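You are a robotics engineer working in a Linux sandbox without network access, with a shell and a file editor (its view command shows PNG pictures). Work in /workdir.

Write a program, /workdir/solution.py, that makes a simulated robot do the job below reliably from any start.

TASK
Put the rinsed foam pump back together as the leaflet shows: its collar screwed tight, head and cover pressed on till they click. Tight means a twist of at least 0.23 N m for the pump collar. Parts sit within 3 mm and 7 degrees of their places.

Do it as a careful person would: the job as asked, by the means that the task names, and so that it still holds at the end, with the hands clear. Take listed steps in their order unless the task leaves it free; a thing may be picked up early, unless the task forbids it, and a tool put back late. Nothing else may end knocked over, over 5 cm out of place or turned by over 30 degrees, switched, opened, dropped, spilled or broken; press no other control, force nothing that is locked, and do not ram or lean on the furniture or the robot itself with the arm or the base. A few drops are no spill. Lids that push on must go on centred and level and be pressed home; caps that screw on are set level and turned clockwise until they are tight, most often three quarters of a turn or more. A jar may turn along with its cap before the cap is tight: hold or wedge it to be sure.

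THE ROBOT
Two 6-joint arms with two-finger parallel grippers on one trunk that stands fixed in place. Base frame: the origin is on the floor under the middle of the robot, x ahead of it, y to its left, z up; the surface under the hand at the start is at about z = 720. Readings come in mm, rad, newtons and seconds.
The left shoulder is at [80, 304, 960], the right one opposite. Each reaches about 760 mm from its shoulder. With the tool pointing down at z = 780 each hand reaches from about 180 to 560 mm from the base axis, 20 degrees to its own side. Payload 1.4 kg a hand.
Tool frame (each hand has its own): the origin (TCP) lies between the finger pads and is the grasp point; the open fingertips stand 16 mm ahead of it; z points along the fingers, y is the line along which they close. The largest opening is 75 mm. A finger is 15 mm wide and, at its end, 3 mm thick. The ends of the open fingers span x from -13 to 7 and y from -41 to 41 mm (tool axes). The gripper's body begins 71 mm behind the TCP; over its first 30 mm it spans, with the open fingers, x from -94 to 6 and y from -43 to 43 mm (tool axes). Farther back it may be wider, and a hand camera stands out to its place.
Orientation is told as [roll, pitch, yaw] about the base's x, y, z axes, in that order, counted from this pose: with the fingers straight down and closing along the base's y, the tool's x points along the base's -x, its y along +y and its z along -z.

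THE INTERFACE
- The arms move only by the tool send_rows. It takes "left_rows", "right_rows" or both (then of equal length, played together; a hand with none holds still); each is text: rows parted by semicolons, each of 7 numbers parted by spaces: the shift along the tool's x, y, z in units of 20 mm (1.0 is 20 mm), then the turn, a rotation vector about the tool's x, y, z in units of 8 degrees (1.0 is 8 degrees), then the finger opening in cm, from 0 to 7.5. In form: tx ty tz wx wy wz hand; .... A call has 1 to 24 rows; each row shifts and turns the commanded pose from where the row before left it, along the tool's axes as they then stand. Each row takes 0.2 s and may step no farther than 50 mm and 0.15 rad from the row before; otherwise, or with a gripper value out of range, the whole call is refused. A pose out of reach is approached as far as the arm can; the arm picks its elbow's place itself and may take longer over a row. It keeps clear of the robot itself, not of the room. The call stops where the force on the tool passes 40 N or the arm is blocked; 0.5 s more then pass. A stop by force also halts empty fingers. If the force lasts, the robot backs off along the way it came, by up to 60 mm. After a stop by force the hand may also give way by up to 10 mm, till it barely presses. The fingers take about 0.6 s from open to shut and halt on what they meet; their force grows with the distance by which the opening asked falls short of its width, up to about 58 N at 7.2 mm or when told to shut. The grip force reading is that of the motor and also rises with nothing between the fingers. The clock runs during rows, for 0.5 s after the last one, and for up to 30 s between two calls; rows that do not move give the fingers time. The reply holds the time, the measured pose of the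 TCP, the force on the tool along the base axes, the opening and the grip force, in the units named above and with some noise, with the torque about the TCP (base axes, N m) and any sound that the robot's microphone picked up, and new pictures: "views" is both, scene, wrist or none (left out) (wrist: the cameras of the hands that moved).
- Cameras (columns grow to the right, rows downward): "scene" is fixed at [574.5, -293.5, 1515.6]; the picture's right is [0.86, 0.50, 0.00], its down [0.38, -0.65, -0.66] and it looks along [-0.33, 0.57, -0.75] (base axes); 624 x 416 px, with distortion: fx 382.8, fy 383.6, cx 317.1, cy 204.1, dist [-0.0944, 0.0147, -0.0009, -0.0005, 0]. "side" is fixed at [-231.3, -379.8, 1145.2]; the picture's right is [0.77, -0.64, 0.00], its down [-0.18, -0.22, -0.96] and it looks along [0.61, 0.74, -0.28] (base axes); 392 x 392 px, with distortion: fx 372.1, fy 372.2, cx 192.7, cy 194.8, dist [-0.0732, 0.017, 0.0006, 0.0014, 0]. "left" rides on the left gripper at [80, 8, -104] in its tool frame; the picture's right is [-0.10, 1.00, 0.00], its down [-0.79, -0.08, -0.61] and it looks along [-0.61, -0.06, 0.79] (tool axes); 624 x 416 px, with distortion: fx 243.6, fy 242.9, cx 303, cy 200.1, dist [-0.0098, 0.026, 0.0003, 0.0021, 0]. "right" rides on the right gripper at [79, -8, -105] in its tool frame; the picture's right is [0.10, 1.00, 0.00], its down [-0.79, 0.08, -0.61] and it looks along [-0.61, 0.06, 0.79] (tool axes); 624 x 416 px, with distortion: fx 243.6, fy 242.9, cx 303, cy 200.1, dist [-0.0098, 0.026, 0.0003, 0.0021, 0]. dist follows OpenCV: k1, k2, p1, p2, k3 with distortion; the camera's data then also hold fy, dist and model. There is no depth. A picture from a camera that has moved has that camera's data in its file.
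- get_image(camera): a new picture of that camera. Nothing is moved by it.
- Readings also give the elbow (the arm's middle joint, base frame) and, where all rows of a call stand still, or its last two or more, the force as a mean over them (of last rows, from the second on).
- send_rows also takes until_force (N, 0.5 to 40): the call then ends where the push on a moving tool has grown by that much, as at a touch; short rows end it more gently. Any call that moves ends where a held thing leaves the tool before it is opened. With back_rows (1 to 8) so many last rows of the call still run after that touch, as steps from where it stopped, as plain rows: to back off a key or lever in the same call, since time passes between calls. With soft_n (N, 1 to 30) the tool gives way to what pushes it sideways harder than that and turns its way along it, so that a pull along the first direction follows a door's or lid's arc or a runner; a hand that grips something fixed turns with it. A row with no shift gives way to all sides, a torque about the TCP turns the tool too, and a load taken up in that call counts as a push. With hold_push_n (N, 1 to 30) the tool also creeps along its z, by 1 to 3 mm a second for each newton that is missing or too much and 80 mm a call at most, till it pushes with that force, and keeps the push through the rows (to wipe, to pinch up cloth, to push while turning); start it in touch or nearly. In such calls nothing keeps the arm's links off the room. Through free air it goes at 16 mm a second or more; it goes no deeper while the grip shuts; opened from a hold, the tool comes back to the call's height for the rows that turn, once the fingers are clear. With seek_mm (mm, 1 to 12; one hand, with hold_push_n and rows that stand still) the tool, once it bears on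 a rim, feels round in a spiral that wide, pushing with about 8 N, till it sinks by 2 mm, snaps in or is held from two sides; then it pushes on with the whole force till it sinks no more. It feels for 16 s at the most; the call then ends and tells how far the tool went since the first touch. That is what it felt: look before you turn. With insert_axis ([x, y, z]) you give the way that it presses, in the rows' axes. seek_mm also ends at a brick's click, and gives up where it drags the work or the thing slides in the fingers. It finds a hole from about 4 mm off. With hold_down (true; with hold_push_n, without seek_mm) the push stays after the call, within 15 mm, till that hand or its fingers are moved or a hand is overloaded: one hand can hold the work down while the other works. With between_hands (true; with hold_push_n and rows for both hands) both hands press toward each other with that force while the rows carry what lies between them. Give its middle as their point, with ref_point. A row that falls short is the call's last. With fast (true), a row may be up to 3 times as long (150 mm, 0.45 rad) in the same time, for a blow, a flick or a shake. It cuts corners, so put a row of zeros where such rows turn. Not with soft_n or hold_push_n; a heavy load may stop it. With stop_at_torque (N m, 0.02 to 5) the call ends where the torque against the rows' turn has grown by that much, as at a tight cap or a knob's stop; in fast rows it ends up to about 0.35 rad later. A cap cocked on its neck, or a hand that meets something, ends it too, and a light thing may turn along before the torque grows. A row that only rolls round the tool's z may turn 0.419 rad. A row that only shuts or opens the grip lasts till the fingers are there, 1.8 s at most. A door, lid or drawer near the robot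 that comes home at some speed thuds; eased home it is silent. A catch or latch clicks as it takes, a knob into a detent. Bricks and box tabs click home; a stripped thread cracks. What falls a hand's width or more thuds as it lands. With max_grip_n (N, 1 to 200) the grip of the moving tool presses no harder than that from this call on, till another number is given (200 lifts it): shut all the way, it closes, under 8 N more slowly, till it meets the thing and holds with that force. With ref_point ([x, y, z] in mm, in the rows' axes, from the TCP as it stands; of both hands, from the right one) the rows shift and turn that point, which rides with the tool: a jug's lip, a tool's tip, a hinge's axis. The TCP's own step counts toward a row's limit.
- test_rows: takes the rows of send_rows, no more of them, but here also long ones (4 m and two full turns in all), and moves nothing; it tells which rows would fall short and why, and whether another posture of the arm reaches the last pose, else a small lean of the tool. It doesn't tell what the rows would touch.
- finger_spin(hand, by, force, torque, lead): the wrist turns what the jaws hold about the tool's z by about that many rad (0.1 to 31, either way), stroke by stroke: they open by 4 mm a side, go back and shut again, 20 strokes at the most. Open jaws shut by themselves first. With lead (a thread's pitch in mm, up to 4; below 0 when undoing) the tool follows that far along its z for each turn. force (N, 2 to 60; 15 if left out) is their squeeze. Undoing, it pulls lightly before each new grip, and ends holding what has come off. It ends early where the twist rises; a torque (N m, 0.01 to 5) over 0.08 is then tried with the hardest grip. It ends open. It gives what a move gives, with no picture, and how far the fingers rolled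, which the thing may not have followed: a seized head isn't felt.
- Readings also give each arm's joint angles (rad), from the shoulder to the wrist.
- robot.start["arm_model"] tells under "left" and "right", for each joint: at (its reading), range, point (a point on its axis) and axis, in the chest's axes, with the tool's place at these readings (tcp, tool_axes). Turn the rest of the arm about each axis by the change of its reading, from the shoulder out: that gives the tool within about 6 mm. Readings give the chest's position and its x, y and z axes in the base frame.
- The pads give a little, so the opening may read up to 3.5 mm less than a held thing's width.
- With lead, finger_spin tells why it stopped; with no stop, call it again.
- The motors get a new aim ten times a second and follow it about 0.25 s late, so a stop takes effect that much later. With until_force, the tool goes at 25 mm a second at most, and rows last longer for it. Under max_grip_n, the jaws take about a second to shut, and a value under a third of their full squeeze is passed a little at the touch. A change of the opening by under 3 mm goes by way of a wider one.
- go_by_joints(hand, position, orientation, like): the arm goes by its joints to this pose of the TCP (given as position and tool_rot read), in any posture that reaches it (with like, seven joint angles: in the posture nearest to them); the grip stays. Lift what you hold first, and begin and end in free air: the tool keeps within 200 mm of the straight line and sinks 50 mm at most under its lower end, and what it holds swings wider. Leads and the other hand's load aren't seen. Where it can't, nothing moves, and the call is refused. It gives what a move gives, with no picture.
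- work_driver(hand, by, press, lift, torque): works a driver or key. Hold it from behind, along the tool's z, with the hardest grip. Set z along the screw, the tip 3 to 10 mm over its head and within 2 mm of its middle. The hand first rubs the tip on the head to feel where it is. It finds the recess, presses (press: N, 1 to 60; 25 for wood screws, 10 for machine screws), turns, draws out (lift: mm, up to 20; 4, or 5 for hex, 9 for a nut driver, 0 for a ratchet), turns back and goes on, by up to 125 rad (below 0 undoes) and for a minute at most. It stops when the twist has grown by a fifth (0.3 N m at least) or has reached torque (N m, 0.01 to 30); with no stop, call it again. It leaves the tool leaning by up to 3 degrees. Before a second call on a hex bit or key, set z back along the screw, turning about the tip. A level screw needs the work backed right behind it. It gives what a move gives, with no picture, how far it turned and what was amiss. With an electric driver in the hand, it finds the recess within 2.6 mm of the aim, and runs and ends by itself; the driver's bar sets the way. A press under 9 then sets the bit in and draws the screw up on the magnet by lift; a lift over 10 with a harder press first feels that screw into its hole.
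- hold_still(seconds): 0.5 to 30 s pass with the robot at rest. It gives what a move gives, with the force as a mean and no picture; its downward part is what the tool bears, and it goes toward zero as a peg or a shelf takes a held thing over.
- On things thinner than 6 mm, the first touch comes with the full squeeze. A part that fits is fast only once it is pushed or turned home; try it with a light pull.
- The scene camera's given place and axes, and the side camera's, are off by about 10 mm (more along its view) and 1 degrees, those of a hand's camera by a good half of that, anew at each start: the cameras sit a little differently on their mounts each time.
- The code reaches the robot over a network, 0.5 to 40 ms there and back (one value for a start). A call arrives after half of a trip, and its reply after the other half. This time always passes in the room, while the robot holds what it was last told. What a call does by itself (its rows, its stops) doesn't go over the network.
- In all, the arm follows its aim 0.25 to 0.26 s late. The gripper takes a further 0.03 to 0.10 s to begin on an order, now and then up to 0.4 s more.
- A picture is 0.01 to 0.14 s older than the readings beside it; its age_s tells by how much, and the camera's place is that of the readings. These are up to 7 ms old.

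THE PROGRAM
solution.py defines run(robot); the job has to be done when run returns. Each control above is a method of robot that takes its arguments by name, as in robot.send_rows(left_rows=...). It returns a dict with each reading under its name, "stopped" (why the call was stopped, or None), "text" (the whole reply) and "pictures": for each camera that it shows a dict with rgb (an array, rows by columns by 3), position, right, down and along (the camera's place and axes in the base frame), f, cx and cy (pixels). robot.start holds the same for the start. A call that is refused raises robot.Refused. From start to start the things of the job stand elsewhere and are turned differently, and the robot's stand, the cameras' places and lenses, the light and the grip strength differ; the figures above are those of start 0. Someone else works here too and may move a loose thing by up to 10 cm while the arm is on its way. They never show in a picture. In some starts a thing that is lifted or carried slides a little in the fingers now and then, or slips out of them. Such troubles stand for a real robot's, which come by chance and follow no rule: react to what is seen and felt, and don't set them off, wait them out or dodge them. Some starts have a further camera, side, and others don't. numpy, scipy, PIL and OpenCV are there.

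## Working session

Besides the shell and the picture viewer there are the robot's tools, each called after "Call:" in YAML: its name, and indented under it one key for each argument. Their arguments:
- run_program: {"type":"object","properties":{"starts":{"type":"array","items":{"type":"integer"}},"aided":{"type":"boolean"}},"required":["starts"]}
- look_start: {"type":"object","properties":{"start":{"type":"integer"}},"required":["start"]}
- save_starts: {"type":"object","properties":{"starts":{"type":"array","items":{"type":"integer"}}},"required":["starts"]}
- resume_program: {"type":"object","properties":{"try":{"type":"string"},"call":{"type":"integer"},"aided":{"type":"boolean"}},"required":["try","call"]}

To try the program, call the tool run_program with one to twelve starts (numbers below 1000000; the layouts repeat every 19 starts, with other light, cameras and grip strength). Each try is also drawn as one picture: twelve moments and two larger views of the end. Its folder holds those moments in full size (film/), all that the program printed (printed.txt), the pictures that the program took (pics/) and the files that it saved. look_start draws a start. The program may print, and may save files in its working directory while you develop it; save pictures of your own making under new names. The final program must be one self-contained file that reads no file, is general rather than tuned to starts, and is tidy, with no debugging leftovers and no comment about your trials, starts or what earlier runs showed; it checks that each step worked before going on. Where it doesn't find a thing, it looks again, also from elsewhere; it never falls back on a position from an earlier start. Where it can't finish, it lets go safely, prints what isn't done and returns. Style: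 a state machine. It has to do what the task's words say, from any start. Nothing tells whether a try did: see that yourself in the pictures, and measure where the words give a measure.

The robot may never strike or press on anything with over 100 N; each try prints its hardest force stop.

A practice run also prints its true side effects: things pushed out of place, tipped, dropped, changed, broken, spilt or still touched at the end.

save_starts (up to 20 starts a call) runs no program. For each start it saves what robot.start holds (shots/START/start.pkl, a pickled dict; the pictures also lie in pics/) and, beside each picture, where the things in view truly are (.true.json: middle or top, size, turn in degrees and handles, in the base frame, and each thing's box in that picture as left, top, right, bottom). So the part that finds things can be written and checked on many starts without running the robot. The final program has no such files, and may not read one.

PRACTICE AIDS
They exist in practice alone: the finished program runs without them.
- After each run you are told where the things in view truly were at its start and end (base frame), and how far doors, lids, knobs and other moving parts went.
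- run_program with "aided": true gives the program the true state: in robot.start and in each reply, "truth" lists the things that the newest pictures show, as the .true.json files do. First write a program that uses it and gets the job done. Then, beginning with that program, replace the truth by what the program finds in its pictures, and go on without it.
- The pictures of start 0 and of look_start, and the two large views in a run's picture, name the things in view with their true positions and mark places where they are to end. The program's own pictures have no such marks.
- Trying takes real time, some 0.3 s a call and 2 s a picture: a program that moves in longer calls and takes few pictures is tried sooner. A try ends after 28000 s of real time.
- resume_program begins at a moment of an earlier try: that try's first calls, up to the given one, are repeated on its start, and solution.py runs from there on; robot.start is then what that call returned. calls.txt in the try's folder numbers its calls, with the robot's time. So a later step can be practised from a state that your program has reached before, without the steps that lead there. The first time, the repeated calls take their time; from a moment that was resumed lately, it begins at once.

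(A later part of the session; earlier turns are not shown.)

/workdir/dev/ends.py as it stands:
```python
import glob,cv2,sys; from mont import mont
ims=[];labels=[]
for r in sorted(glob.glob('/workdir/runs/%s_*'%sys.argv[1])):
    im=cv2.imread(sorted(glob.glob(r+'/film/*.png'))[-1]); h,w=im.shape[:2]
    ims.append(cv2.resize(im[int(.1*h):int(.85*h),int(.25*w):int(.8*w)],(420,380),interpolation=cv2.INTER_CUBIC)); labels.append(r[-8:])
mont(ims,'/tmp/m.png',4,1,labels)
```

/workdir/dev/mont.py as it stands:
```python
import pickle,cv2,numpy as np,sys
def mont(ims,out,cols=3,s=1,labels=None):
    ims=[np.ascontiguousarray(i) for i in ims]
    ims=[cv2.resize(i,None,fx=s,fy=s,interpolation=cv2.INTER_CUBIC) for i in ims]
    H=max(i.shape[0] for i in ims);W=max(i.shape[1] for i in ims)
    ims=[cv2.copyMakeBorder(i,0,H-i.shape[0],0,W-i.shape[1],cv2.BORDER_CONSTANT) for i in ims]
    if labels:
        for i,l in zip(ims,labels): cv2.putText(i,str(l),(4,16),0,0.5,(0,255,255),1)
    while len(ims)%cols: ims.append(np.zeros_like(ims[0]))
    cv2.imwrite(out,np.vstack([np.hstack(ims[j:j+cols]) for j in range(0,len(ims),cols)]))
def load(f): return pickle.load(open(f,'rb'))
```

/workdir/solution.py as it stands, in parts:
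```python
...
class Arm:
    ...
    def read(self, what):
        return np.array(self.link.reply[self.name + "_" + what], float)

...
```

Call:
run_program:
  starts: [236,237,238,239,240,241,242,243,244,245]

```text
start 236: the program ran to its end; ended at 1453 s after 645 calls; force stops 0; side effects: none; picture: runs/066_start236/film.png
truly, at the start (base frame, mm): pump bottle middle [485.0, 137.0, 779.0], turned 121.0 degrees; pump barrel middle [457.0, 2.0, 732.0], turned 32.0 degrees; pump spring middle [319.0, 358.0, 743.0], turned 79.0 degrees; valve pin middle [324.0, 331.0, 748.0], turned -102.0 degrees; pump piston middle [379.0, 56.0, 743.0], turned 88.0 degrees; foam mesh middle [439.0, 208.0, 730.0], turned 35.0 degrees; pump collar middle [311.0, 203.0, 735.0], turned -168.0 degrees; pump head middle [234.0, 195.0, 734.0], turned -156.0 degrees; pump cover middle [317.0, 124.0, 747.0], turned -17.0 degrees; parts holder middle [369.0, 322.0, 762.0], turned -102.0 degrees; filter housing middle [305.0, -195.0, 785.0], turned -90.0 degrees; filter housing middle [393.0, -195.0, 785.0], turned -90.0 degrees; filter housing middle [481.0, -195.0, 785.0], turned -90.0 degrees; drip grid middle [227.0, -250.0, 733.0], turned -90.0 degrees; sediment cartridge middle [305.0, -290.0, 777.0], turned -90.0 degrees; carbon cartridge middle [393.0, -290.0, 777.0], turned -90.0 degrees
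truly, at the end (base frame, mm): pump bottle middle [230.0, 10.0, 779.0], turned 116.0 degrees; pump barrel middle [230.0, 10.0, 789.0], turned -77.0 degrees; pump spring middle [319.0, 358.0, 743.0], turned 79.0 degrees; valve pin middle [324.0, 331.0, 748.0], turned -102.0 degrees; pump piston middle [379.0, 56.0, 743.0], turned 88.0 degrees; foam mesh middle [439.0, 208.0, 730.0], turned 35.0 degrees; pump collar middle [311.0, 203.0, 735.0], turned -168.0 degrees; pump head middle [234.0, 195.0, 734.0], turned -156.0 degrees; pump cover middle [317.0, 124.0, 747.0], turned -17.0 degrees; sediment cartridge middle [305.0, -290.0, 777.0], turned -90.0 degrees; filter housing middle [305.0, -195.0, 785.0], turned -90.0 degrees; carbon cartridge middle [393.0, -290.0, 777.0], turned -90.0 degrees; seal ring middle [245.0, -402.0, 734.0], turned -90.0 degrees; drip grid middle [227.0, -250.0, 733.0], turned -90.0 degrees; filter housing middle [393.0, -195.0, 785.0], turned -90.0 degrees; parts holder middle [369.0, 322.0, 762.0], turned -102.0 degrees
setback: the bottle is not where it was
setback: the bottle is nowhere to be seen
setback: the bottle is nowhere to be seen
setback: the bottle is nowhere to be seen
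setback: the bottle is nowhere to be seen
Not done: the barrel is not fitted; the spring is not fitted; the pin is not fitted; the piston is not fitted; the collar is not fitted; the mesh is not fitted; the head is not fitted; the cover is not fitted; the collar is not tight

start 237: the program ran to its end; ended at 1000 s after 681 calls; force stops 0; side effects: none; picture: runs/066_start237/film.png
truly, at the start (base frame, mm): pump bottle middle [342.0, 370.0, 779.0], turned 75.0 degrees; pump barrel middle [280.0, 329.0, 732.0], turned -95.0 degrees; pump spring middle [367.0, 92.0, 738.0], turned -165.0 degrees; valve pin middle [285.0, 272.0, 748.0], turned -88.0 degrees; pump piston middle [228.0, 159.0, 743.0], turned 21.0 degrees; foam mesh middle [421.0, 196.0, 730.0], turned 176.0 degrees; pump collar middle [245.0, -34.0, 735.0], turned -140.0 degrees; pump head middle [371.0, 22.0, 734.0], turned 170.0 degrees; pump cover middle [340.0, 171.0, 747.0], turned -59.0 degrees; parts holder middle [330.0, 274.0, 762.0], turned -88.0 degrees; filter housing middle [255.0, -195.0, 785.0], turned -90.0 degrees; filter housing middle [343.0, -195.0, 785.0], turned -90.0 degrees; filter housing middle [431.0, -195.0, 785.0], turned -90.0 degrees; sediment cartridge middle [255.0, -290.0, 777.0], turned -90.0 degrees; drip grid middle [177.0, -250.0, 733.0], turned -90.0 degrees; carbon cartridge middle [343.0, -290.0, 777.0], turned -90.0 degrees
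truly, at the end (base frame, mm): pump bottle middle [243.0, 77.0, 779.0], turned -179.0 degrees; pump barrel middle [243.0, 77.0, 789.0], turned -142.0 degrees; pump spring middle [242.0, 78.0, 800.0], turned 31.0 degrees; valve pin middle [242.0, 78.0, 815.0], turned 125.0 degrees; pump piston middle [243.0, 78.0, 844.0], turned -142.0 degrees; foam mesh middle [243.0, 77.0, 868.0], turned -170.0 degrees; pump collar middle [243.0, 77.0, 841.0], turned 14.0 degrees; pump head middle [242.0, 80.0, 872.0], turned -159.0 degrees; pump cover middle [243.0, 77.0, 867.0], turned -49.0 degrees; sediment cartridge middle [255.0, -290.0, 777.0], turned -90.0 degrees; filter housing middle [255.0, -195.0, 785.0], turned -90.0 degrees; carbon cartridge middle [343.0, -290.0, 777.0], turned -90.0 degrees; filter housing middle [343.0, -195.0, 785.0], turned -90.0 degrees; seal ring middle [195.0, -402.0, 734.0], turned -90.0 degrees; parts holder middle [330.0, 274.0, 762.0], turned -88.0 degrees; drip grid middle [177.0, -250.0, 733.0], turned -90.0 degrees
setback: the collar is not where it was
The pump is assembled.

start 238: the program ran to its end; ended at 936 s after 570 calls; force stops 0; side effects: none; picture: runs/066_start238/film.png
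truly, at the start (base frame, mm): pump bottle middle [584.0, -51.0, 779.0], turned 134.0 degrees; pump barrel middle [464.0, 211.0, 732.0], turned 149.0 degrees; pump spring middle [254.0, 305.0, 727.0], turned 94.0 degrees; valve pin middle [340.0, 318.0, 748.0], turned -90.0 degrees; pump piston middle [405.0, 460.0, 743.0], turned 52.0 degrees; foam mesh middle [421.0, 224.0, 730.0], turned 170.0 degrees; pump collar middle [322.0, 138.0, 735.0], turned 121.0 degrees; pump head middle [503.0, 11.0, 734.0], turned -92.0 degrees; pump cover middle [401.0, 85.0, 747.0], turned -93.0 degrees; seal ring middle [295.0, -352.0, 734.0], turned -90.0 degrees; seal ring middle [295.0, -440.0, 734.0], turned -90.0 degrees; sediment cartridge middle [355.0, -240.0, 777.0], turned -90.0 degrees; seal rest middle [295.0, -440.0, 726.0], turned -90.0 degrees; seal ring middle [295.0, -528.0, 734.0], turned -90.0 degrees; carbon cartridge middle [443.0, -240.0, 777.0], turned -90.0 degrees; parts holder middle [385.0, 318.0, 762.0], turned -90.0 degrees
truly, at the end (base frame, mm): pump bottle middle [301.0, 182.0, 779.0], turned -1.0 degrees; pump barrel middle [301.0, 182.0, 789.0], turned 155.0 degrees; pump piston middle [301.0, 182.0, 844.0], turned -27.0 degrees; pump collar middle [301.0, 182.0, 841.0], turned -133.0 degrees; pump head middle [299.0, 183.0, 872.0], turned -111.0 degrees; pump cover middle [301.0, 182.0, 867.0], turned -33.0 degrees; sediment cartridge middle [355.0, -240.0, 777.0], turned -90.0 degrees; seal ring middle [295.0, -352.0, 734.0], turned -90.0 degrees; filter housing middle [355.0, -145.0, 785.0], turned -90.0 degrees; seal ring middle [295.0, -440.0, 734.0], turned -90.0 degrees; carbon cartridge middle [443.0, -240.0, 777.0], turned -90.0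 degrees; parts holder middle [381.0, 320.0, 762.0], turned -92.0 degrees; drip grid middle [277.0, -200.0, 733.0], turned -90.0 degrees; seal rest middle [295.0, -440.0, 726.0], turned -90.0 degrees; filter housing middle [443.0, -145.0, 785.0], turned -90.0 degrees; seal ring middle [295.0, -528.0, 734.0], turned -90.0 degrees
setback: the piston is not where it was
The pump is assembled.

start 239: the program ran to its end; ended at 1518 s after 831 calls; force stops 0; side effects: none; picture: runs/066_start239/film.png
truly, at the start (base frame, mm): pump bottle middle [478.0, 186.0, 779.0], turned -170.0 degrees; pump barrel middle [290.0, 86.0, 732.0], turned -20.0 degrees; pump spring middle [205.0, 333.0, 738.0], turned 29.0 degrees; valve pin middle [327.0, 347.0, 748.0], turned -82.0 degrees; pump piston middle [347.0, 258.0, 743.0], turned -132.0 degrees; foam mesh middle [411.0, 239.0, 730.0], turned -105.0 degrees; pump collar middle [292.0, -16.0, 735.0], turned -100.0 degrees; pump head middle [237.0, 181.0, 734.0], turned -54.0 degrees; pump cover middle [395.0, -35.0, 747.0], turned -28.0 degrees; filter housing middle [305.0, -145.0, 785.0], turned -90.0 degrees; filter housing middle [393.0, -145.0, 785.0], turned -90.0 degrees; parts holder middle [372.0, 353.0, 762.0], turned -82.0 degrees; sediment cartridge middle [305.0, -240.0, 777.0], turned -90.0 degrees; filter housing middle [481.0, -145.0, 785.0], turned -90.0 degrees; drip grid middle [227.0, -200.0, 733.0], turned -90.0 degrees; carbon cartridge middle [393.0, -240.0, 777.0], turned -90.0 degrees
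truly, at the end (base frame, mm): pump bottle middle [347.0, 141.0, 779.0], turned -126.0 degrees; pump barrel middle [347.0, 142.0, 789.0], turned 80.0 degrees; pump piston middle [347.0, 142.0, 844.0], turned -91.0 degrees; pump collar middle [347.0, 141.0, 841.0], turned -134.0 degrees; pump head middle [345.0, 140.0, 872.0], turned -43.0 degrees; pump cover middle [347.0, 141.0, 867.0], turned -37.0 degrees; sediment cartridge middle [305.0, -240.0, 777.0], turned -90.0 degrees; carbon cartridge middle [393.0, -240.0, 777.0], turned -90.0 degrees; seal ring middle [245.0, -352.0, 734.0], turned -90.0 degrees; filter housing middle [305.0, -145.0, 785.0], turned -90.0 degrees; parts holder middle [371.0, 353.0, 762.0], turned -82.0 degrees; seal ring middle [245.0, -440.0, 734.0], turned -90.0 degrees; filter housing middle [393.0, -145.0, 785.0], turned -90.0 degrees; drip grid middle [227.0, -200.0, 733.0], turned -90.0 degrees; seal rest middle [245.0, -440.0, 726.0], turned -90.0 degrees; ceramic cartridge middle [481.0, -240.0, 777.0], turned -90.0 degrees
setback: the barrel is not where it seemed to be
setback: the barrel is not where it seemed to be
setback: the barrel is nowhere to be seen
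setback: the barrel is not on the pump
setback: the barrel is nowhere to be seen
setback: the barrel is not on the pump
setback: the head's nozzle would be between the fingers
The pump is assembled.

start 240: the program ran to its end; ended at 882 s after 558 calls; force stops 0; side effects: none; picture: runs/066_start240/film.png
truly, at the start (base frame, mm): pump bottle middle [390.0, -131.0, 779.0], turned -97.0 degrees; pump barrel middle [403.0, 270.0, 740.0], turned -172.0 degrees; pump spring middle [429.0, 36.0, 738.0], turned 82.0 degrees; valve pin middle [291.0, 238.0, 748.0], turned -91.0 degrees; pump piston middle [292.0, -136.0, 743.0], turned 1.0 degrees; foam mesh middle [205.0, 63.0, 730.0], turned -10.0 degrees; pump collar middle [274.0, 50.0, 735.0], turned -7.0 degrees; pump head middle [342.0, 102.0, 734.0], turned 41.0 degrees; pump cover middle [329.0, -31.0, 747.0], turned -84.0 degrees; filter housing middle [255.0, -245.0, 785.0], turned -90.0 degrees; filter housing middle [343.0, -245.0, 785.0], turned -90.0 degrees; filter housing middle [431.0, -245.0, 785.0], turned -90.0 degrees; sediment cartridge middle [255.0, -340.0, 777.0], turned -90.0 degrees; carbon cartridge middle [343.0, -340.0, 777.0], turned -90.0 degrees; parts holder middle [336.0, 237.0, 762.0], turned -91.0 degrees; drip grid middle [177.0, -300.0, 733.0], turned -90.0 degrees
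truly, at the end (base frame, mm): pump bottle middle [257.0, 151.0, 779.0], turned -62.0 degrees; pump barrel middle [258.0, 151.0, 789.0], turned 94.0 degrees; pump spring middle [258.0, 152.0, 800.0], turned -65.0 degrees; valve pin middle [258.0, 152.0, 815.0], turned 2.0 degrees; pump piston middle [258.0, 151.0, 844.0], turned 109.0 degrees; foam mesh middle [257.0, 151.0, 868.0], turned 132.0 degrees; pump collar middle [257.0, 151.0, 841.0], turned 40.0 degrees; pump head middle [259.0, 154.0, 872.0], turned 151.0 degrees; pump cover middle [257.0, 151.0, 867.0], turned -4.0 degrees; filter housing middle [255.0, -245.0, 785.0], turned -90.0 degrees; sediment cartridge middle [255.0, -340.0, 777.0], turned -90.0 degrees; filter housing middle [343.0, -245.0, 785.0], turned -90.0 degrees; carbon cartridge middle [343.0, -340.0, 777.0], turned -90.0 degrees; filter housing middle [431.0, -245.0, 785.0], turned -90.0 degrees; ceramic cartridge middle [431.0, -340.0, 777.0], turned -90.0 degrees; drip grid middle [177.0, -300.0, 733.0], turned -90.0 degrees
setback: the head's nozzle would be between the fingers
The pump is assembled.

start 241: the program ran to its end; ended at 808 s after 510 calls; force stops 0; side effects: none; picture: runs/066_start241/film.png
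truly, at the start (base frame, mm): pump bottle middle [230.0, 228.0, 779.0], turned 161.0 degrees; pump barrel middle [400.0, 55.0, 732.0], turned -56.0 degrees; pump spring middle [331.0, 457.0, 738.0], turned 136.0 degrees; valve pin middle [272.0, 333.0, 748.0], turned -86.0 degrees; pump piston middle [331.0, 152.0, 743.0], turned 58.0 degrees; foam mesh middle [339.0, 267.0, 730.0], turned -160.0 degrees; pump collar middle [270.0, 16.0, 735.0], turned 43.0 degrees; pump head middle [218.0, 119.0, 734.0], turned 162.0 degrees; pump cover middle [453.0, 211.0, 747.0], turned -68.0 degrees; parts holder middle [317.0, 336.0, 762.0], turned -86.0 degrees; filter housing middle [305.0, -145.0, 785.0], turned -90.0 degrees; filter housing middle [393.0, -145.0, 785.0], turned -90.0 degrees; filter housing middle [481.0, -145.0, 785.0], turned -90.0 degrees; sediment cartridge middle [305.0, -240.0, 777.0], turned -90.0 degrees; drip grid middle [227.0, -200.0, 733.0], turned -90.0 degrees; carbon cartridge middle [393.0, -240.0, 777.0], turned -90.0 degrees
truly, at the end (base frame, mm): pump bottle middle [333.0, 150.0, 779.0], turned 152.0 degrees; pump barrel middle [333.0, 149.0, 789.0], turned 12.0 degrees; pump spring middle [333.0, 149.0, 800.0], turned 178.0 degrees; pump piston middle [333.0, 149.0, 844.0], turned 75.0 degrees; foam mesh middle [333.0, 149.0, 868.0], turned -169.0 degrees; pump collar middle [333.0, 150.0, 841.0], turned -75.0 degrees; pump head middle [331.0, 147.0, 872.0], turned -39.0 degrees; pump cover middle [333.0, 150.0, 867.0], turned -28.0 degrees; sediment cartridge middle [305.0, -240.0, 777.0], turned -90.0 degrees; seal ring middle [245.0, -352.0, 734.0], turned -90.0 degrees; carbon cartridge middle [393.0, -240.0, 777.0],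 turned -90.0 degrees; parts holder middle [317.0, 336.0, 762.0], turned -86.0 degrees; filter housing middle [305.0, -145.0, 785.0], turned -90.0 degrees; seal ring middle [245.0, -440.0, 734.0], turned -90.0 degrees; drip grid middle [227.0, -200.0, 733.0], turned -90.0 degrees; seal rest middle [245.0, -440.0, 726.0], turned -90.0 degrees
The pump is assembled.

start 242: the program ran to its end; ended at 827 s after 522 calls; force stops 0; side effects: none; picture: runs/066_start242/film.png
truly, at the start (base frame, mm): pump bottle middle [332.0, 207.0, 779.0], turned -36.0 degrees; pump barrel middle [392.0, 420.0, 731.0], turned -89.0 degrees; pump spring middle [521.0, 381.0, 743.0], turned -160.0 degrees; valve pin middle [364.0, 362.0, 748.0], turned -78.0 degrees; pump piston middle [450.0, 470.0, 743.0], turned -111.0 degrees; foam mesh middle [508.0, 246.0, 730.0], turned -42.0 degrees; pump collar middle [280.0, 29.0, 735.0], turned -148.0 degrees; pump head middle [394.0, 284.0, 734.0], turned -85.0 degrees; pump cover middle [419.0, 74.0, 747.0], turned -50.0 degrees; filter housing middle [355.0, -145.0, 785.0], turned -90.0 degrees; filter housing middle [443.0, -145.0, 785.0], turned -90.0 degrees; parts holder middle [408.0, 371.0, 762.0], turned -78.0 degrees; drip grid middle [277.0, -200.0, 733.0], turned -90.0 degrees; sediment cartridge middle [355.0, -240.0, 777.0], turned -90.0 degrees; filter housing middle [531.0, -145.0, 785.0], turned -90.0 degrees; carbon cartridge middle [443.0, -240.0, 777.0], turned -90.0 degrees
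truly, at the end (base frame, mm): pump bottle middle [312.0, 169.0, 779.0], turned -164.0 degrees; pump barrel middle [311.0, 169.0, 789.0], turned -95.0 degrees; pump spring middle [311.0, 169.0, 800.0], turned 73.0 degrees; pump piston middle [311.0, 169.0, 844.0], turned 121.0 degrees; foam mesh middle [311.0, 170.0, 868.0], turned -104.0 degrees; pump collar middle [312.0, 169.0, 841.0], turned -62.0 degrees; pump head middle [309.0, 168.0, 872.0], turned -45.0 degrees; pump cover middle [312.0, 169.0, 867.0], turned 10.0 degrees; sediment cartridge middle [355.0, -240.0, 777.0], turned -90.0 degrees; seal ring middle [295.0, -352.0, 734.0], turned -90.0 degrees; filter housing middle [355.0, -145.0, 785.0], turned -90.0 degrees; carbon cartridge middle [443.0, -240.0, 777.0], turned -90.0 degrees; drip grid middle [277.0, -200.0, 733.0], turned -90.0 degrees; seal ring middle [295.0, -440.0, 734.0], turned -90.0 degrees; seal rest middle [295.0, -440.0, 726.0], turned -90.0 degrees; parts holder middle [406.0, 370.0, 762.0], turned -78.0 degrees
setback: the piston is not where it was
setback: the head's nozzle would be between the fingers
The pump is assembled.

start 243: the program ran to its end; ended at 841 s after 524 calls; force stops 0; side effects: none; picture: runs/066_start243/film.png
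truly, at the start (base frame, mm): pump bottle middle [487.0, 238.0, 779.0], turned 179.0 degrees; pump barrel middle [247.0, 151.0, 732.0], turned 63.0 degrees; pump spring middle [237.0, 20.0, 738.0], turned 51.0 degrees; valve pin middle [321.0, 323.0, 748.0], turned -84.0 degrees; pump piston middle [350.0, 447.0, 743.0], turned -43.0 degrees; foam mesh middle [192.0, 322.0, 730.0], turned -166.0 degrees; pump collar middle [396.0, 148.0, 735.0], turned 127.0 degrees; pump head middle [315.0, -4.0, 734.0], turned 125.0 degrees; pump cover middle [406.0, -40.0, 747.0], turned -113.0 degrees; filter housing middle [305.0, -145.0, 785.0], turned -90.0 degrees; filter housing middle [393.0, -145.0, 785.0], turned -90.0 degrees; parts holder middle [366.0, 328.0, 762.0], turned -84.0 degrees; filter housing middle [481.0, -145.0, 785.0], turned -90.0 degrees; sediment cartridge middle [305.0, -240.0, 777.0], turned -90.0 degrees; drip grid middle [227.0, -200.0, 733.0], turned -90.0 degrees; carbon cartridge middle [393.0, -240.0, 777.0], turned -90.0 degrees
truly, at the end (base frame, mm): pump bottle middle [317.0, 164.0, 779.0], turned -113.0 degrees; valve pin middle [319.0, 164.0, 815.0], turned -51.0 degrees; pump piston middle [318.0, 163.0, 844.0], turned 50.0 degrees; pump collar middle [317.0, 164.0, 841.0], turned 52.0 degrees; pump head middle [320.0, 165.0, 872.0], turned 134.0 degrees; pump cover middle [317.0, 164.0, 867.0], turned 48.0 degrees; sediment cartridge middle [305.0, -240.0, 777.0], turned -90.0 degrees; carbon cartridge middle [393.0, -240.0, 777.0], turned -90.0 degrees; seal ring middle [245.0, -352.0, 734.0], turned -90.0 degrees; filter housing middle [305.0, -145.0, 785.0], turned -90.0 degrees; parts holder middle [366.0, 328.0, 762.0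], turned -84.0 degrees; seal ring middle [245.0, -440.0, 734.0], turned -90.0 degrees; drip grid middle [227.0, -200.0, 733.0], turned -90.0 degrees; filter housing middle [393.0, -145.0, 785.0], turned -90.0 degrees; seal rest middle [245.0, -440.0, 726.0], turned -90.0 degrees; ceramic cartridge middle [481.0, -240.0, 777.0], turned -90.0 degrees
setback: the mesh has moved
setback: the left arm could not get there
The pump is assembled.

start 244: the program ran to its end; ended at 909 s after 557 calls; force stops 0; side effects: none; picture: runs/066_start244/film.png
truly, at the start (base frame, mm): pump bottle middle [396.0, 244.0, 779.0], turned 10.0 degrees; pump barrel middle [430.0, 389.0, 734.0], turned 157.0 degrees; pump spring middle [303.0, 271.0, 738.0], turned 4.0 degrees; valve pin middle [257.0, 349.0, 748.0], turned -89.0 degrees; pump piston middle [281.0, 457.0, 743.0], turned 83.0 degrees; foam mesh middle [297.0, 229.0, 730.0], turned -146.0 degrees; pump collar middle [353.0, -18.0, 735.0], turned -46.0 degrees; pump head middle [226.0, 181.0, 734.0], turned 65.0 degrees; pump cover middle [219.0, 81.0, 747.0], turned -112.0 degrees; filter housing middle [255.0, -145.0, 785.0], turned -90.0 degrees; filter housing middle [343.0, -145.0, 785.0], turned -90.0 degrees; parts holder middle [302.0, 349.0, 762.0], turned -89.0 degrees; filter housing middle [431.0, -145.0, 785.0], turned -90.0 degrees; sediment cartridge middle [255.0, -240.0, 777.0], turned -90.0 degrees; carbon cartridge middle [343.0, -240.0, 777.0], turned -90.0 degrees; drip grid middle [177.0, -200.0, 733.0], turned -90.0 degrees
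truly, at the end (base frame, mm): pump bottle middle [336.0, 126.0, 779.0], turned 67.0 degrees; pump barrel middle [336.0, 127.0, 789.0], turned -36.0 degrees; pump spring middle [336.0, 127.0, 800.0], turned 154.0 degrees; foam mesh middle [336.0, 126.0, 868.0], turned 119.0 degrees; pump collar middle [336.0, 126.0, 841.0], turned 176.0 degrees; pump head middle [339.0, 127.0, 872.0], turned 105.0 degrees; pump cover middle [336.0, 126.0, 867.0], turned 137.0 degrees; sediment cartridge middle [255.0, -240.0, 777.0], turned -90.0 degrees; carbon cartridge middle [343.0, -240.0, 777.0], turned -90.0 degrees; parts holder middle [301.0, 349.0, 762.0], turned -89.0 degrees; filter housing middle [255.0, -145.0, 785.0], turned -90.0 degrees; seal ring middle [195.0, -352.0, 734.0], turned -90.0 degrees; filter housing middle [343.0, -145.0, 785.0], turned -90.0 degrees; ceramic cartridge middle [431.0, -240.0, 777.0], turned -90.0 degrees; seal ring middle [195.0, -440.0, 734.0], turned -90.0 degrees; drip grid middle [177.0, -200.0, 733.0], turned -90.0 degrees
setback: the barrel left the fingers
The pump is assembled.

start 245: the program ran to its end; ended at 797 s after 513 calls; force stops 0; side effects: none; picture: runs/066_start245/film.png
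truly, at the start (base frame, mm): pump bottle middle [296.0, 210.0, 779.0], turned 71.0 degrees; pump barrel middle [406.0, 444.0, 732.0], turned -48.0 degrees; pump spring middle [228.0, 423.0, 738.0], turned -150.0 degrees; valve pin middle [332.0, 310.0, 748.0], turned -87.0 degrees; pump piston middle [479.0, -18.0, 743.0], turned 152.0 degrees; foam mesh middle [448.0, 440.0, 730.0], turned 50.0 degrees; pump collar middle [383.0, 180.0, 735.0], turned 96.0 degrees; pump head middle [496.0, 212.0, 734.0], turned -9.0 degrees; pump cover middle [344.0, 58.0, 747.0], turned -173.0 degrees; parts holder middle [377.0, 313.0, 762.0], turned -87.0 degrees; filter housing middle [305.0, -145.0, 785.0], turned -90.0 degrees; filter housing middle [393.0, -145.0, 785.0], turned -90.0 degrees; filter housing middle [481.0, -145.0, 785.0], turned -90.0 degrees; drip grid middle [227.0, -200.0, 733.0], turned -90.0 degrees; sediment cartridge middle [305.0, -240.0, 777.0], turned -90.0 degrees; carbon cartridge middle [393.0, -240.0, 777.0], turned -90.0 degrees
truly, at the end (base frame, mm): pump bottle middle [340.0, 180.0, 779.0], turned 25.0 degrees; pump barrel middle [340.0, 180.0, 789.0], turned -61.0 degrees; pump spring middle [340.0, 180.0, 800.0], turned -144.0 degrees; pump piston middle [340.0, 180.0, 844.0], turned 86.0 degrees; foam mesh middle [340.0, 180.0, 868.0], turned 17.0 degrees; pump collar middle [340.0, 180.0, 841.0], turned 162.0 degrees; pump head middle [341.0, 178.0, 872.0], turned 40.0 degrees; pump cover middle [340.0, 180.0, 867.0], turned -174.0 degrees; sediment cartridge middle [305.0, -240.0, 777.0], turned -90.0 degrees; seal ring middle [245.0, -352.0, 734.0], turned -90.0 degrees; carbon cartridge middle [393.0, -240.0, 777.0],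 turned -90.0 degrees; filter housing middle [305.0, -145.0, 785.0], turned -90.0 degrees; parts holder middle [376.0, 314.0, 762.0], turned -87.0 degrees; seal ring middle [245.0, -440.0, 734.0], turned -90.0 degrees; seal rest middle [245.0, -440.0, 726.0], turned -90.0 degrees; drip grid middle [227.0, -200.0, 733.0], turned -90.0 degrees
The pump is assembled.
```

```bash
cd /workdir/dev; python3 ends.py 066; python3 - <<'E'
from mont import mont; import cv2,glob
key=lambda f:int(f.split('/')[-1].split('_')[0])
fs=[f for f in sorted(glob.glob('../runs/066_start236/pics/*.png'),key=key) if key(f)>46]
pairs=[i for i in range(len(fs)-1) if key(fs[i])==key(fs[i+1])]
i=pairs[-2]; fs=fs[i:i+12]
mont([cv2.imread(f) for f in fs],'/tmp/m2.png',3,1,[f.split('/')[-1] for f in fs])
E
cmp ../solution.py ../runs/066_start245/solution.py && echo identical; grep -n "trace\|open(\|truth\|pickle\|imwrite\|imread" ../solution.py; sed -n 1,30p ../solution.py
```

```text
identical
262:            self.known_edges[key] = self.trace_edges(spot, distance / 100)
265:    def trace_edges(self, eye, step):
377:        """Small balls that trace the part's skin from inside."""
"""Puts a foam pump back together with two arms.

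The hand cameras survey the table; the same pictures calibrate the soft arms. Each part is then
picked, measured in the hand against the pump by both cameras, lowered in, and checked. Lengths are
in mm, angles in rad, and positions in the base frame unless a name says otherwise.

The state machine is the class Job. After survey, the state choose leads into one of these runs:

    a part        fetch -> insert -> check (-> press -> check)
    a new grip    fetch or set_aside -> put_down
    the collar    screw -> check_collar -> lift_pump -> hold_bottle -> tighten -> free_bottle
                  -> set_aside -> put_down, then check_collar again (-> unscrew)
    a lost pump   find_pump
    the end       finish

A Setback in any state leads to recover and, after too many, to give_up.
"""
from dataclasses import dataclass, replace
from itertools import islice, product

import cv2
import numpy as np
from scipy.optimize import least_squares
from scipy.sparse.csgraph import dijkstra
from scipy.spatial.distance import cdist
from scipy.spatial.transform import Rotation

TABLE = 720.0
UP = np.array([0.0, 0.0, 1.0])
DOWN = np.diag([-1.0, 1.0, -1.0])
```

View /tmp/m.png

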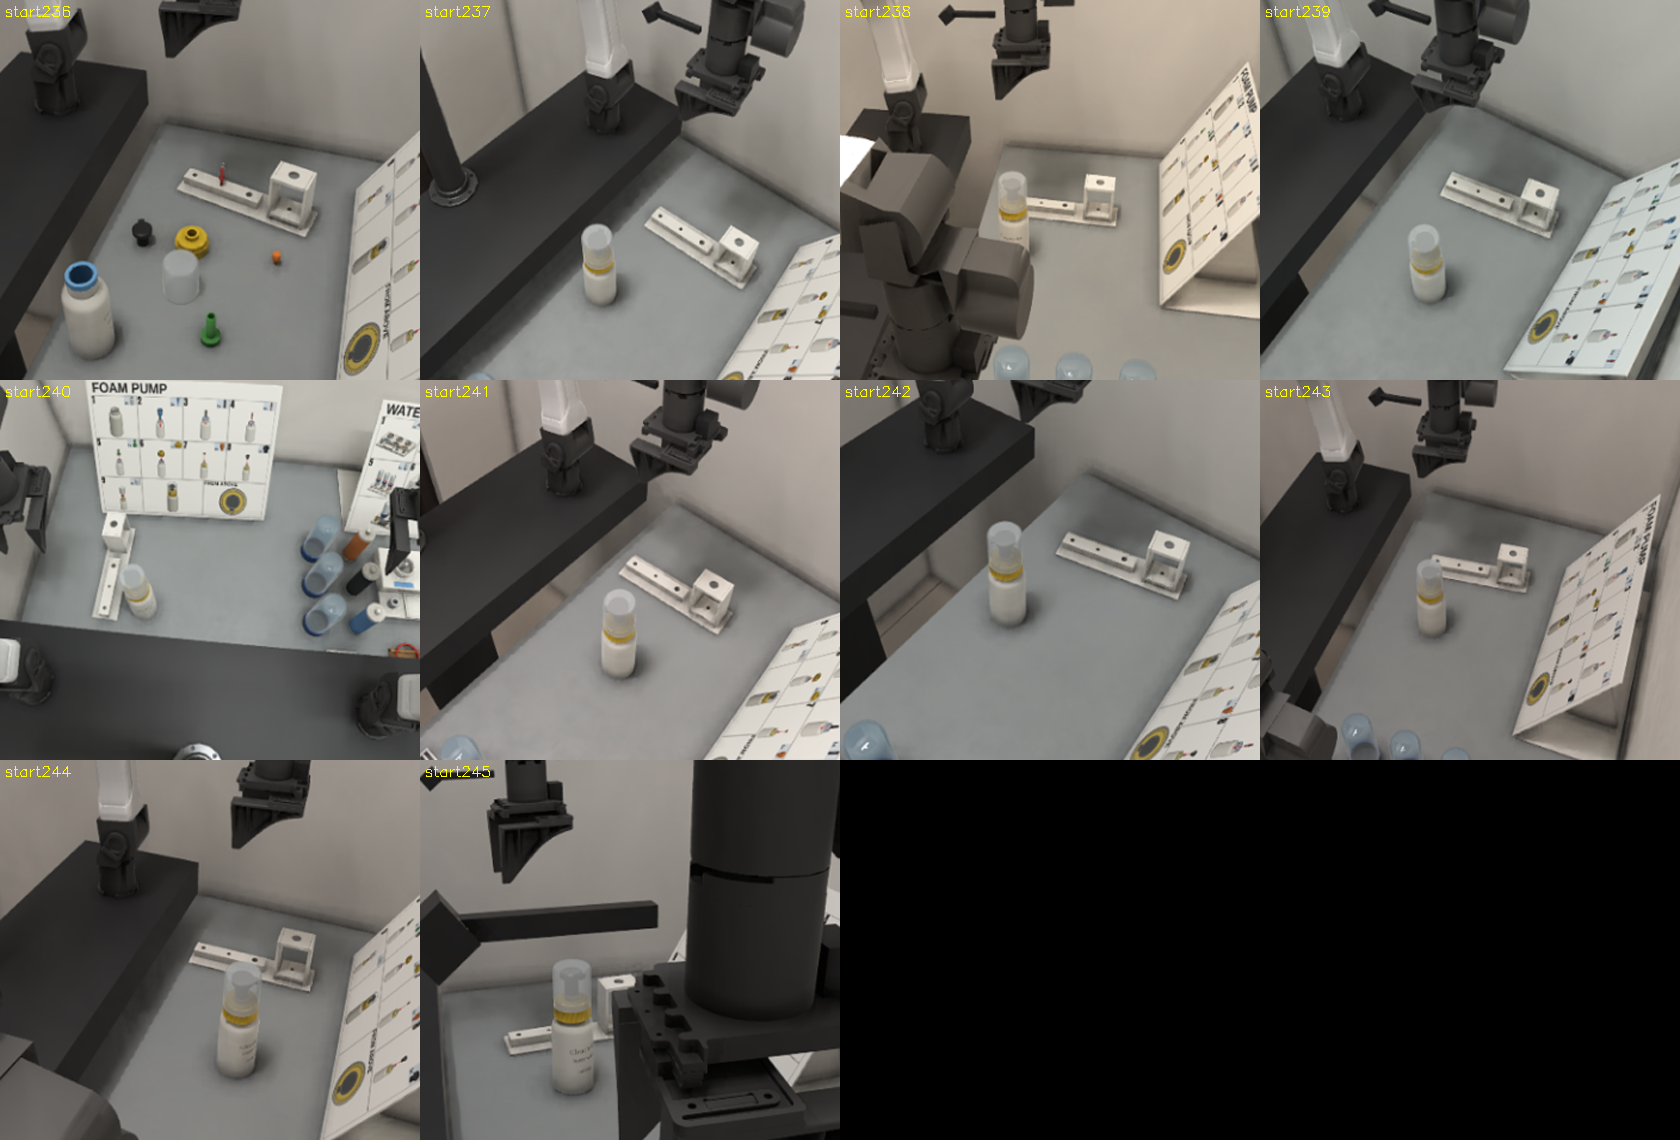

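View /tmp/m2.png

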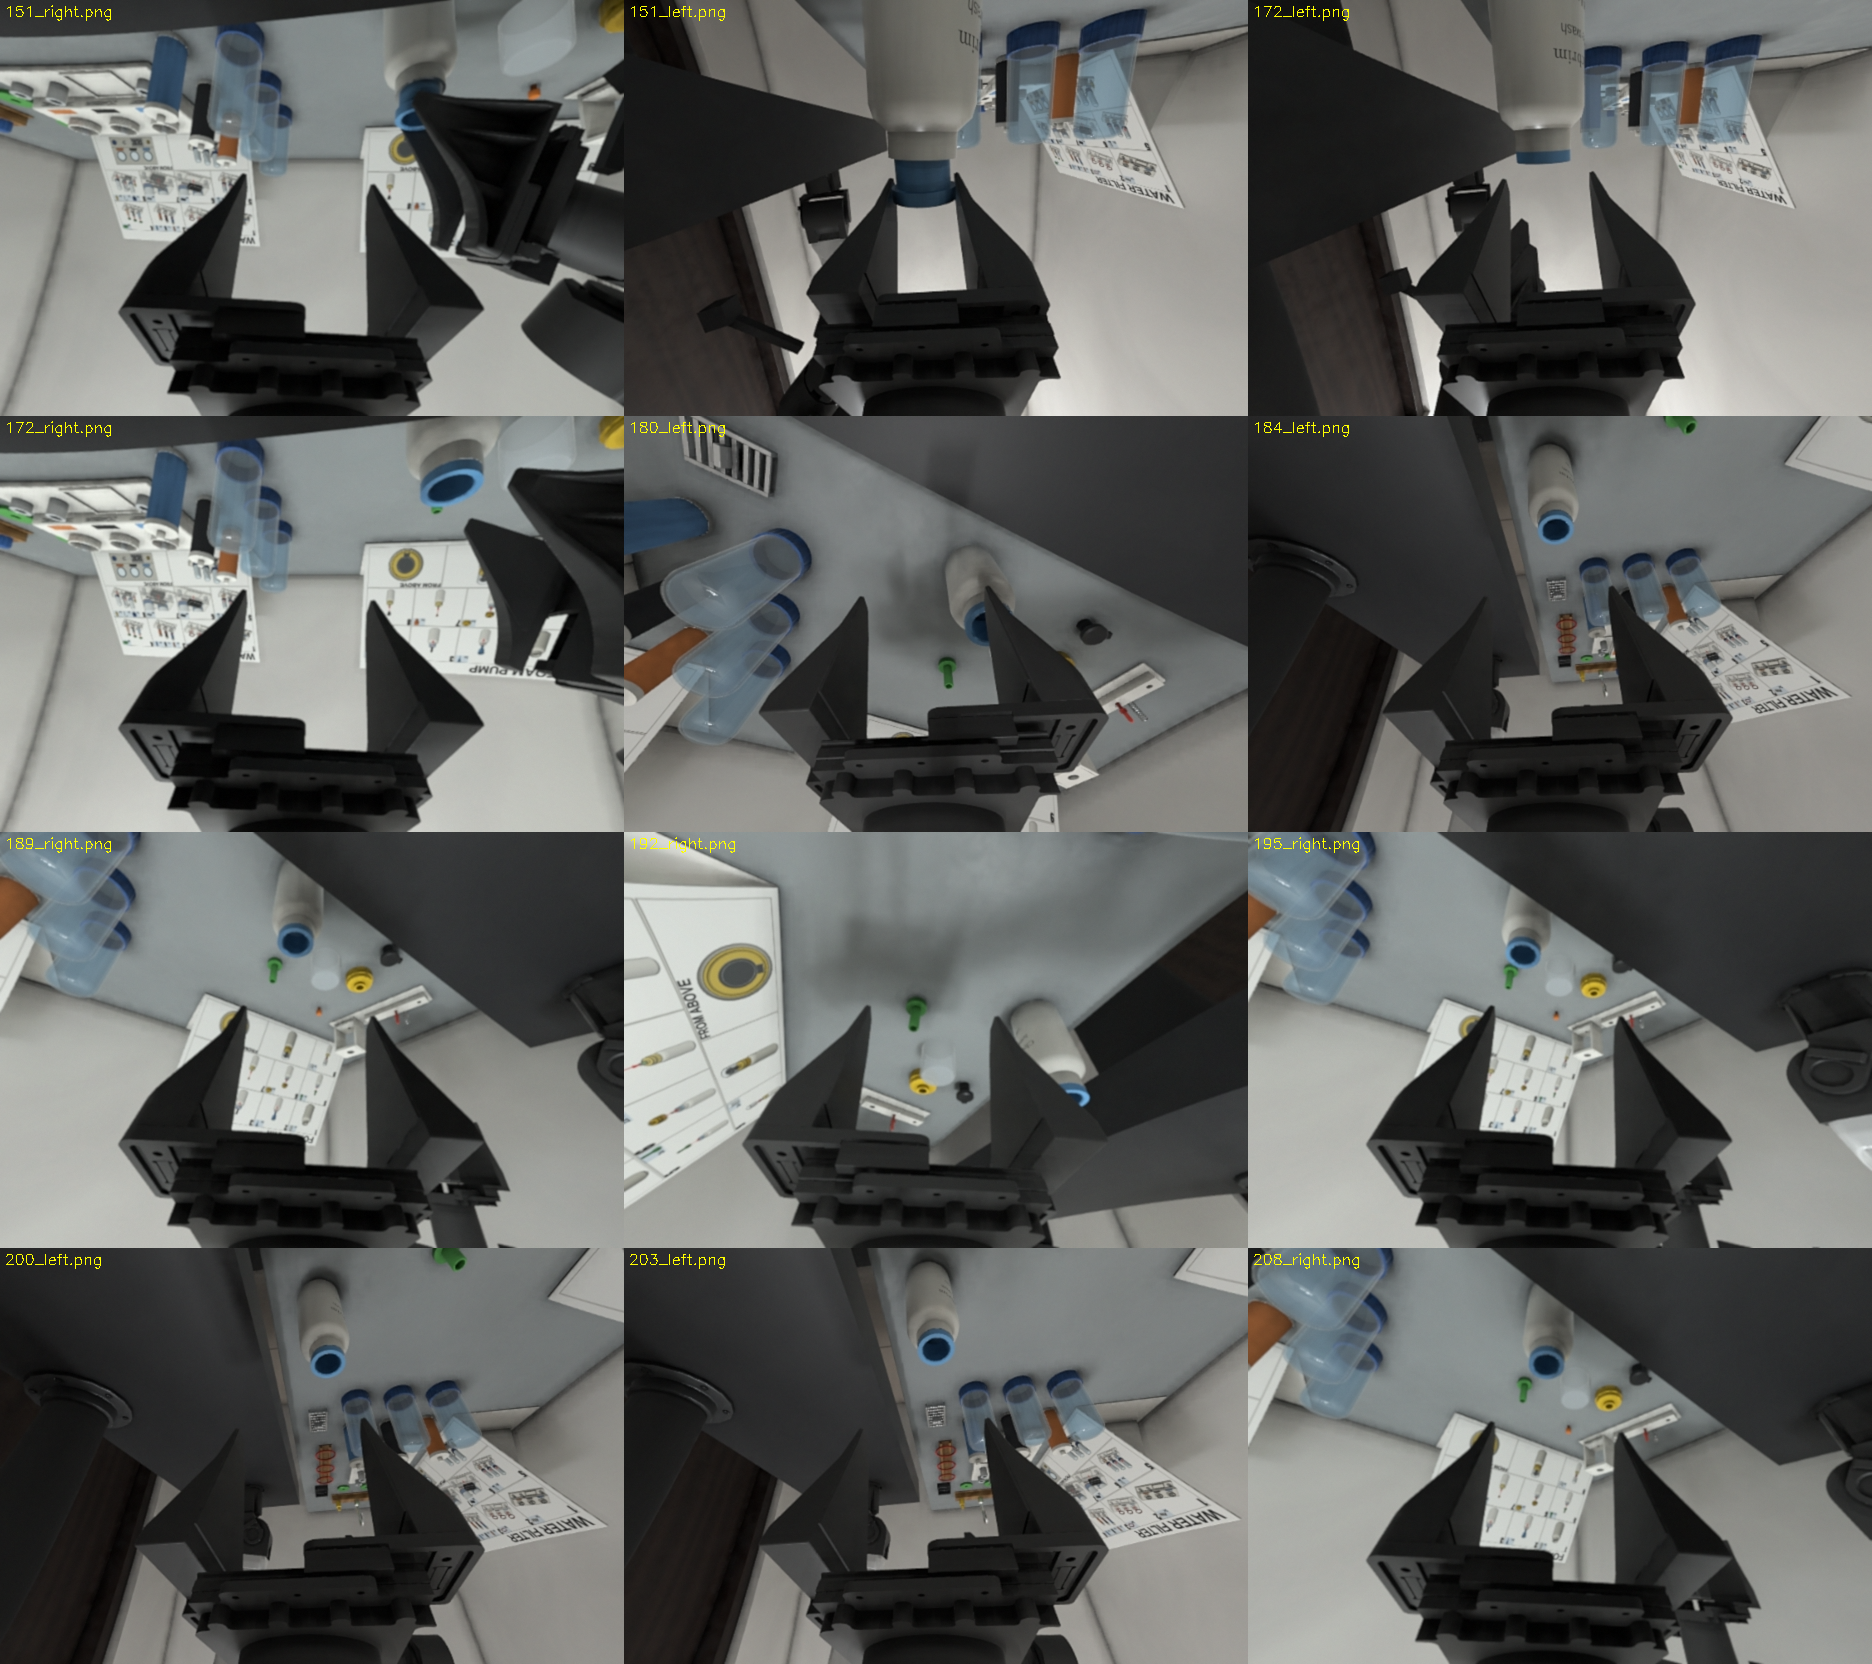

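```bash
cd /workdir; cmp solution.py runs/066_start245/solution.py && echo "identical to the tested file"; python3 -c "import ast;ast.parse(open('solution.py').read());print('parses')"
```

```text
identical to the tested file
parses
```

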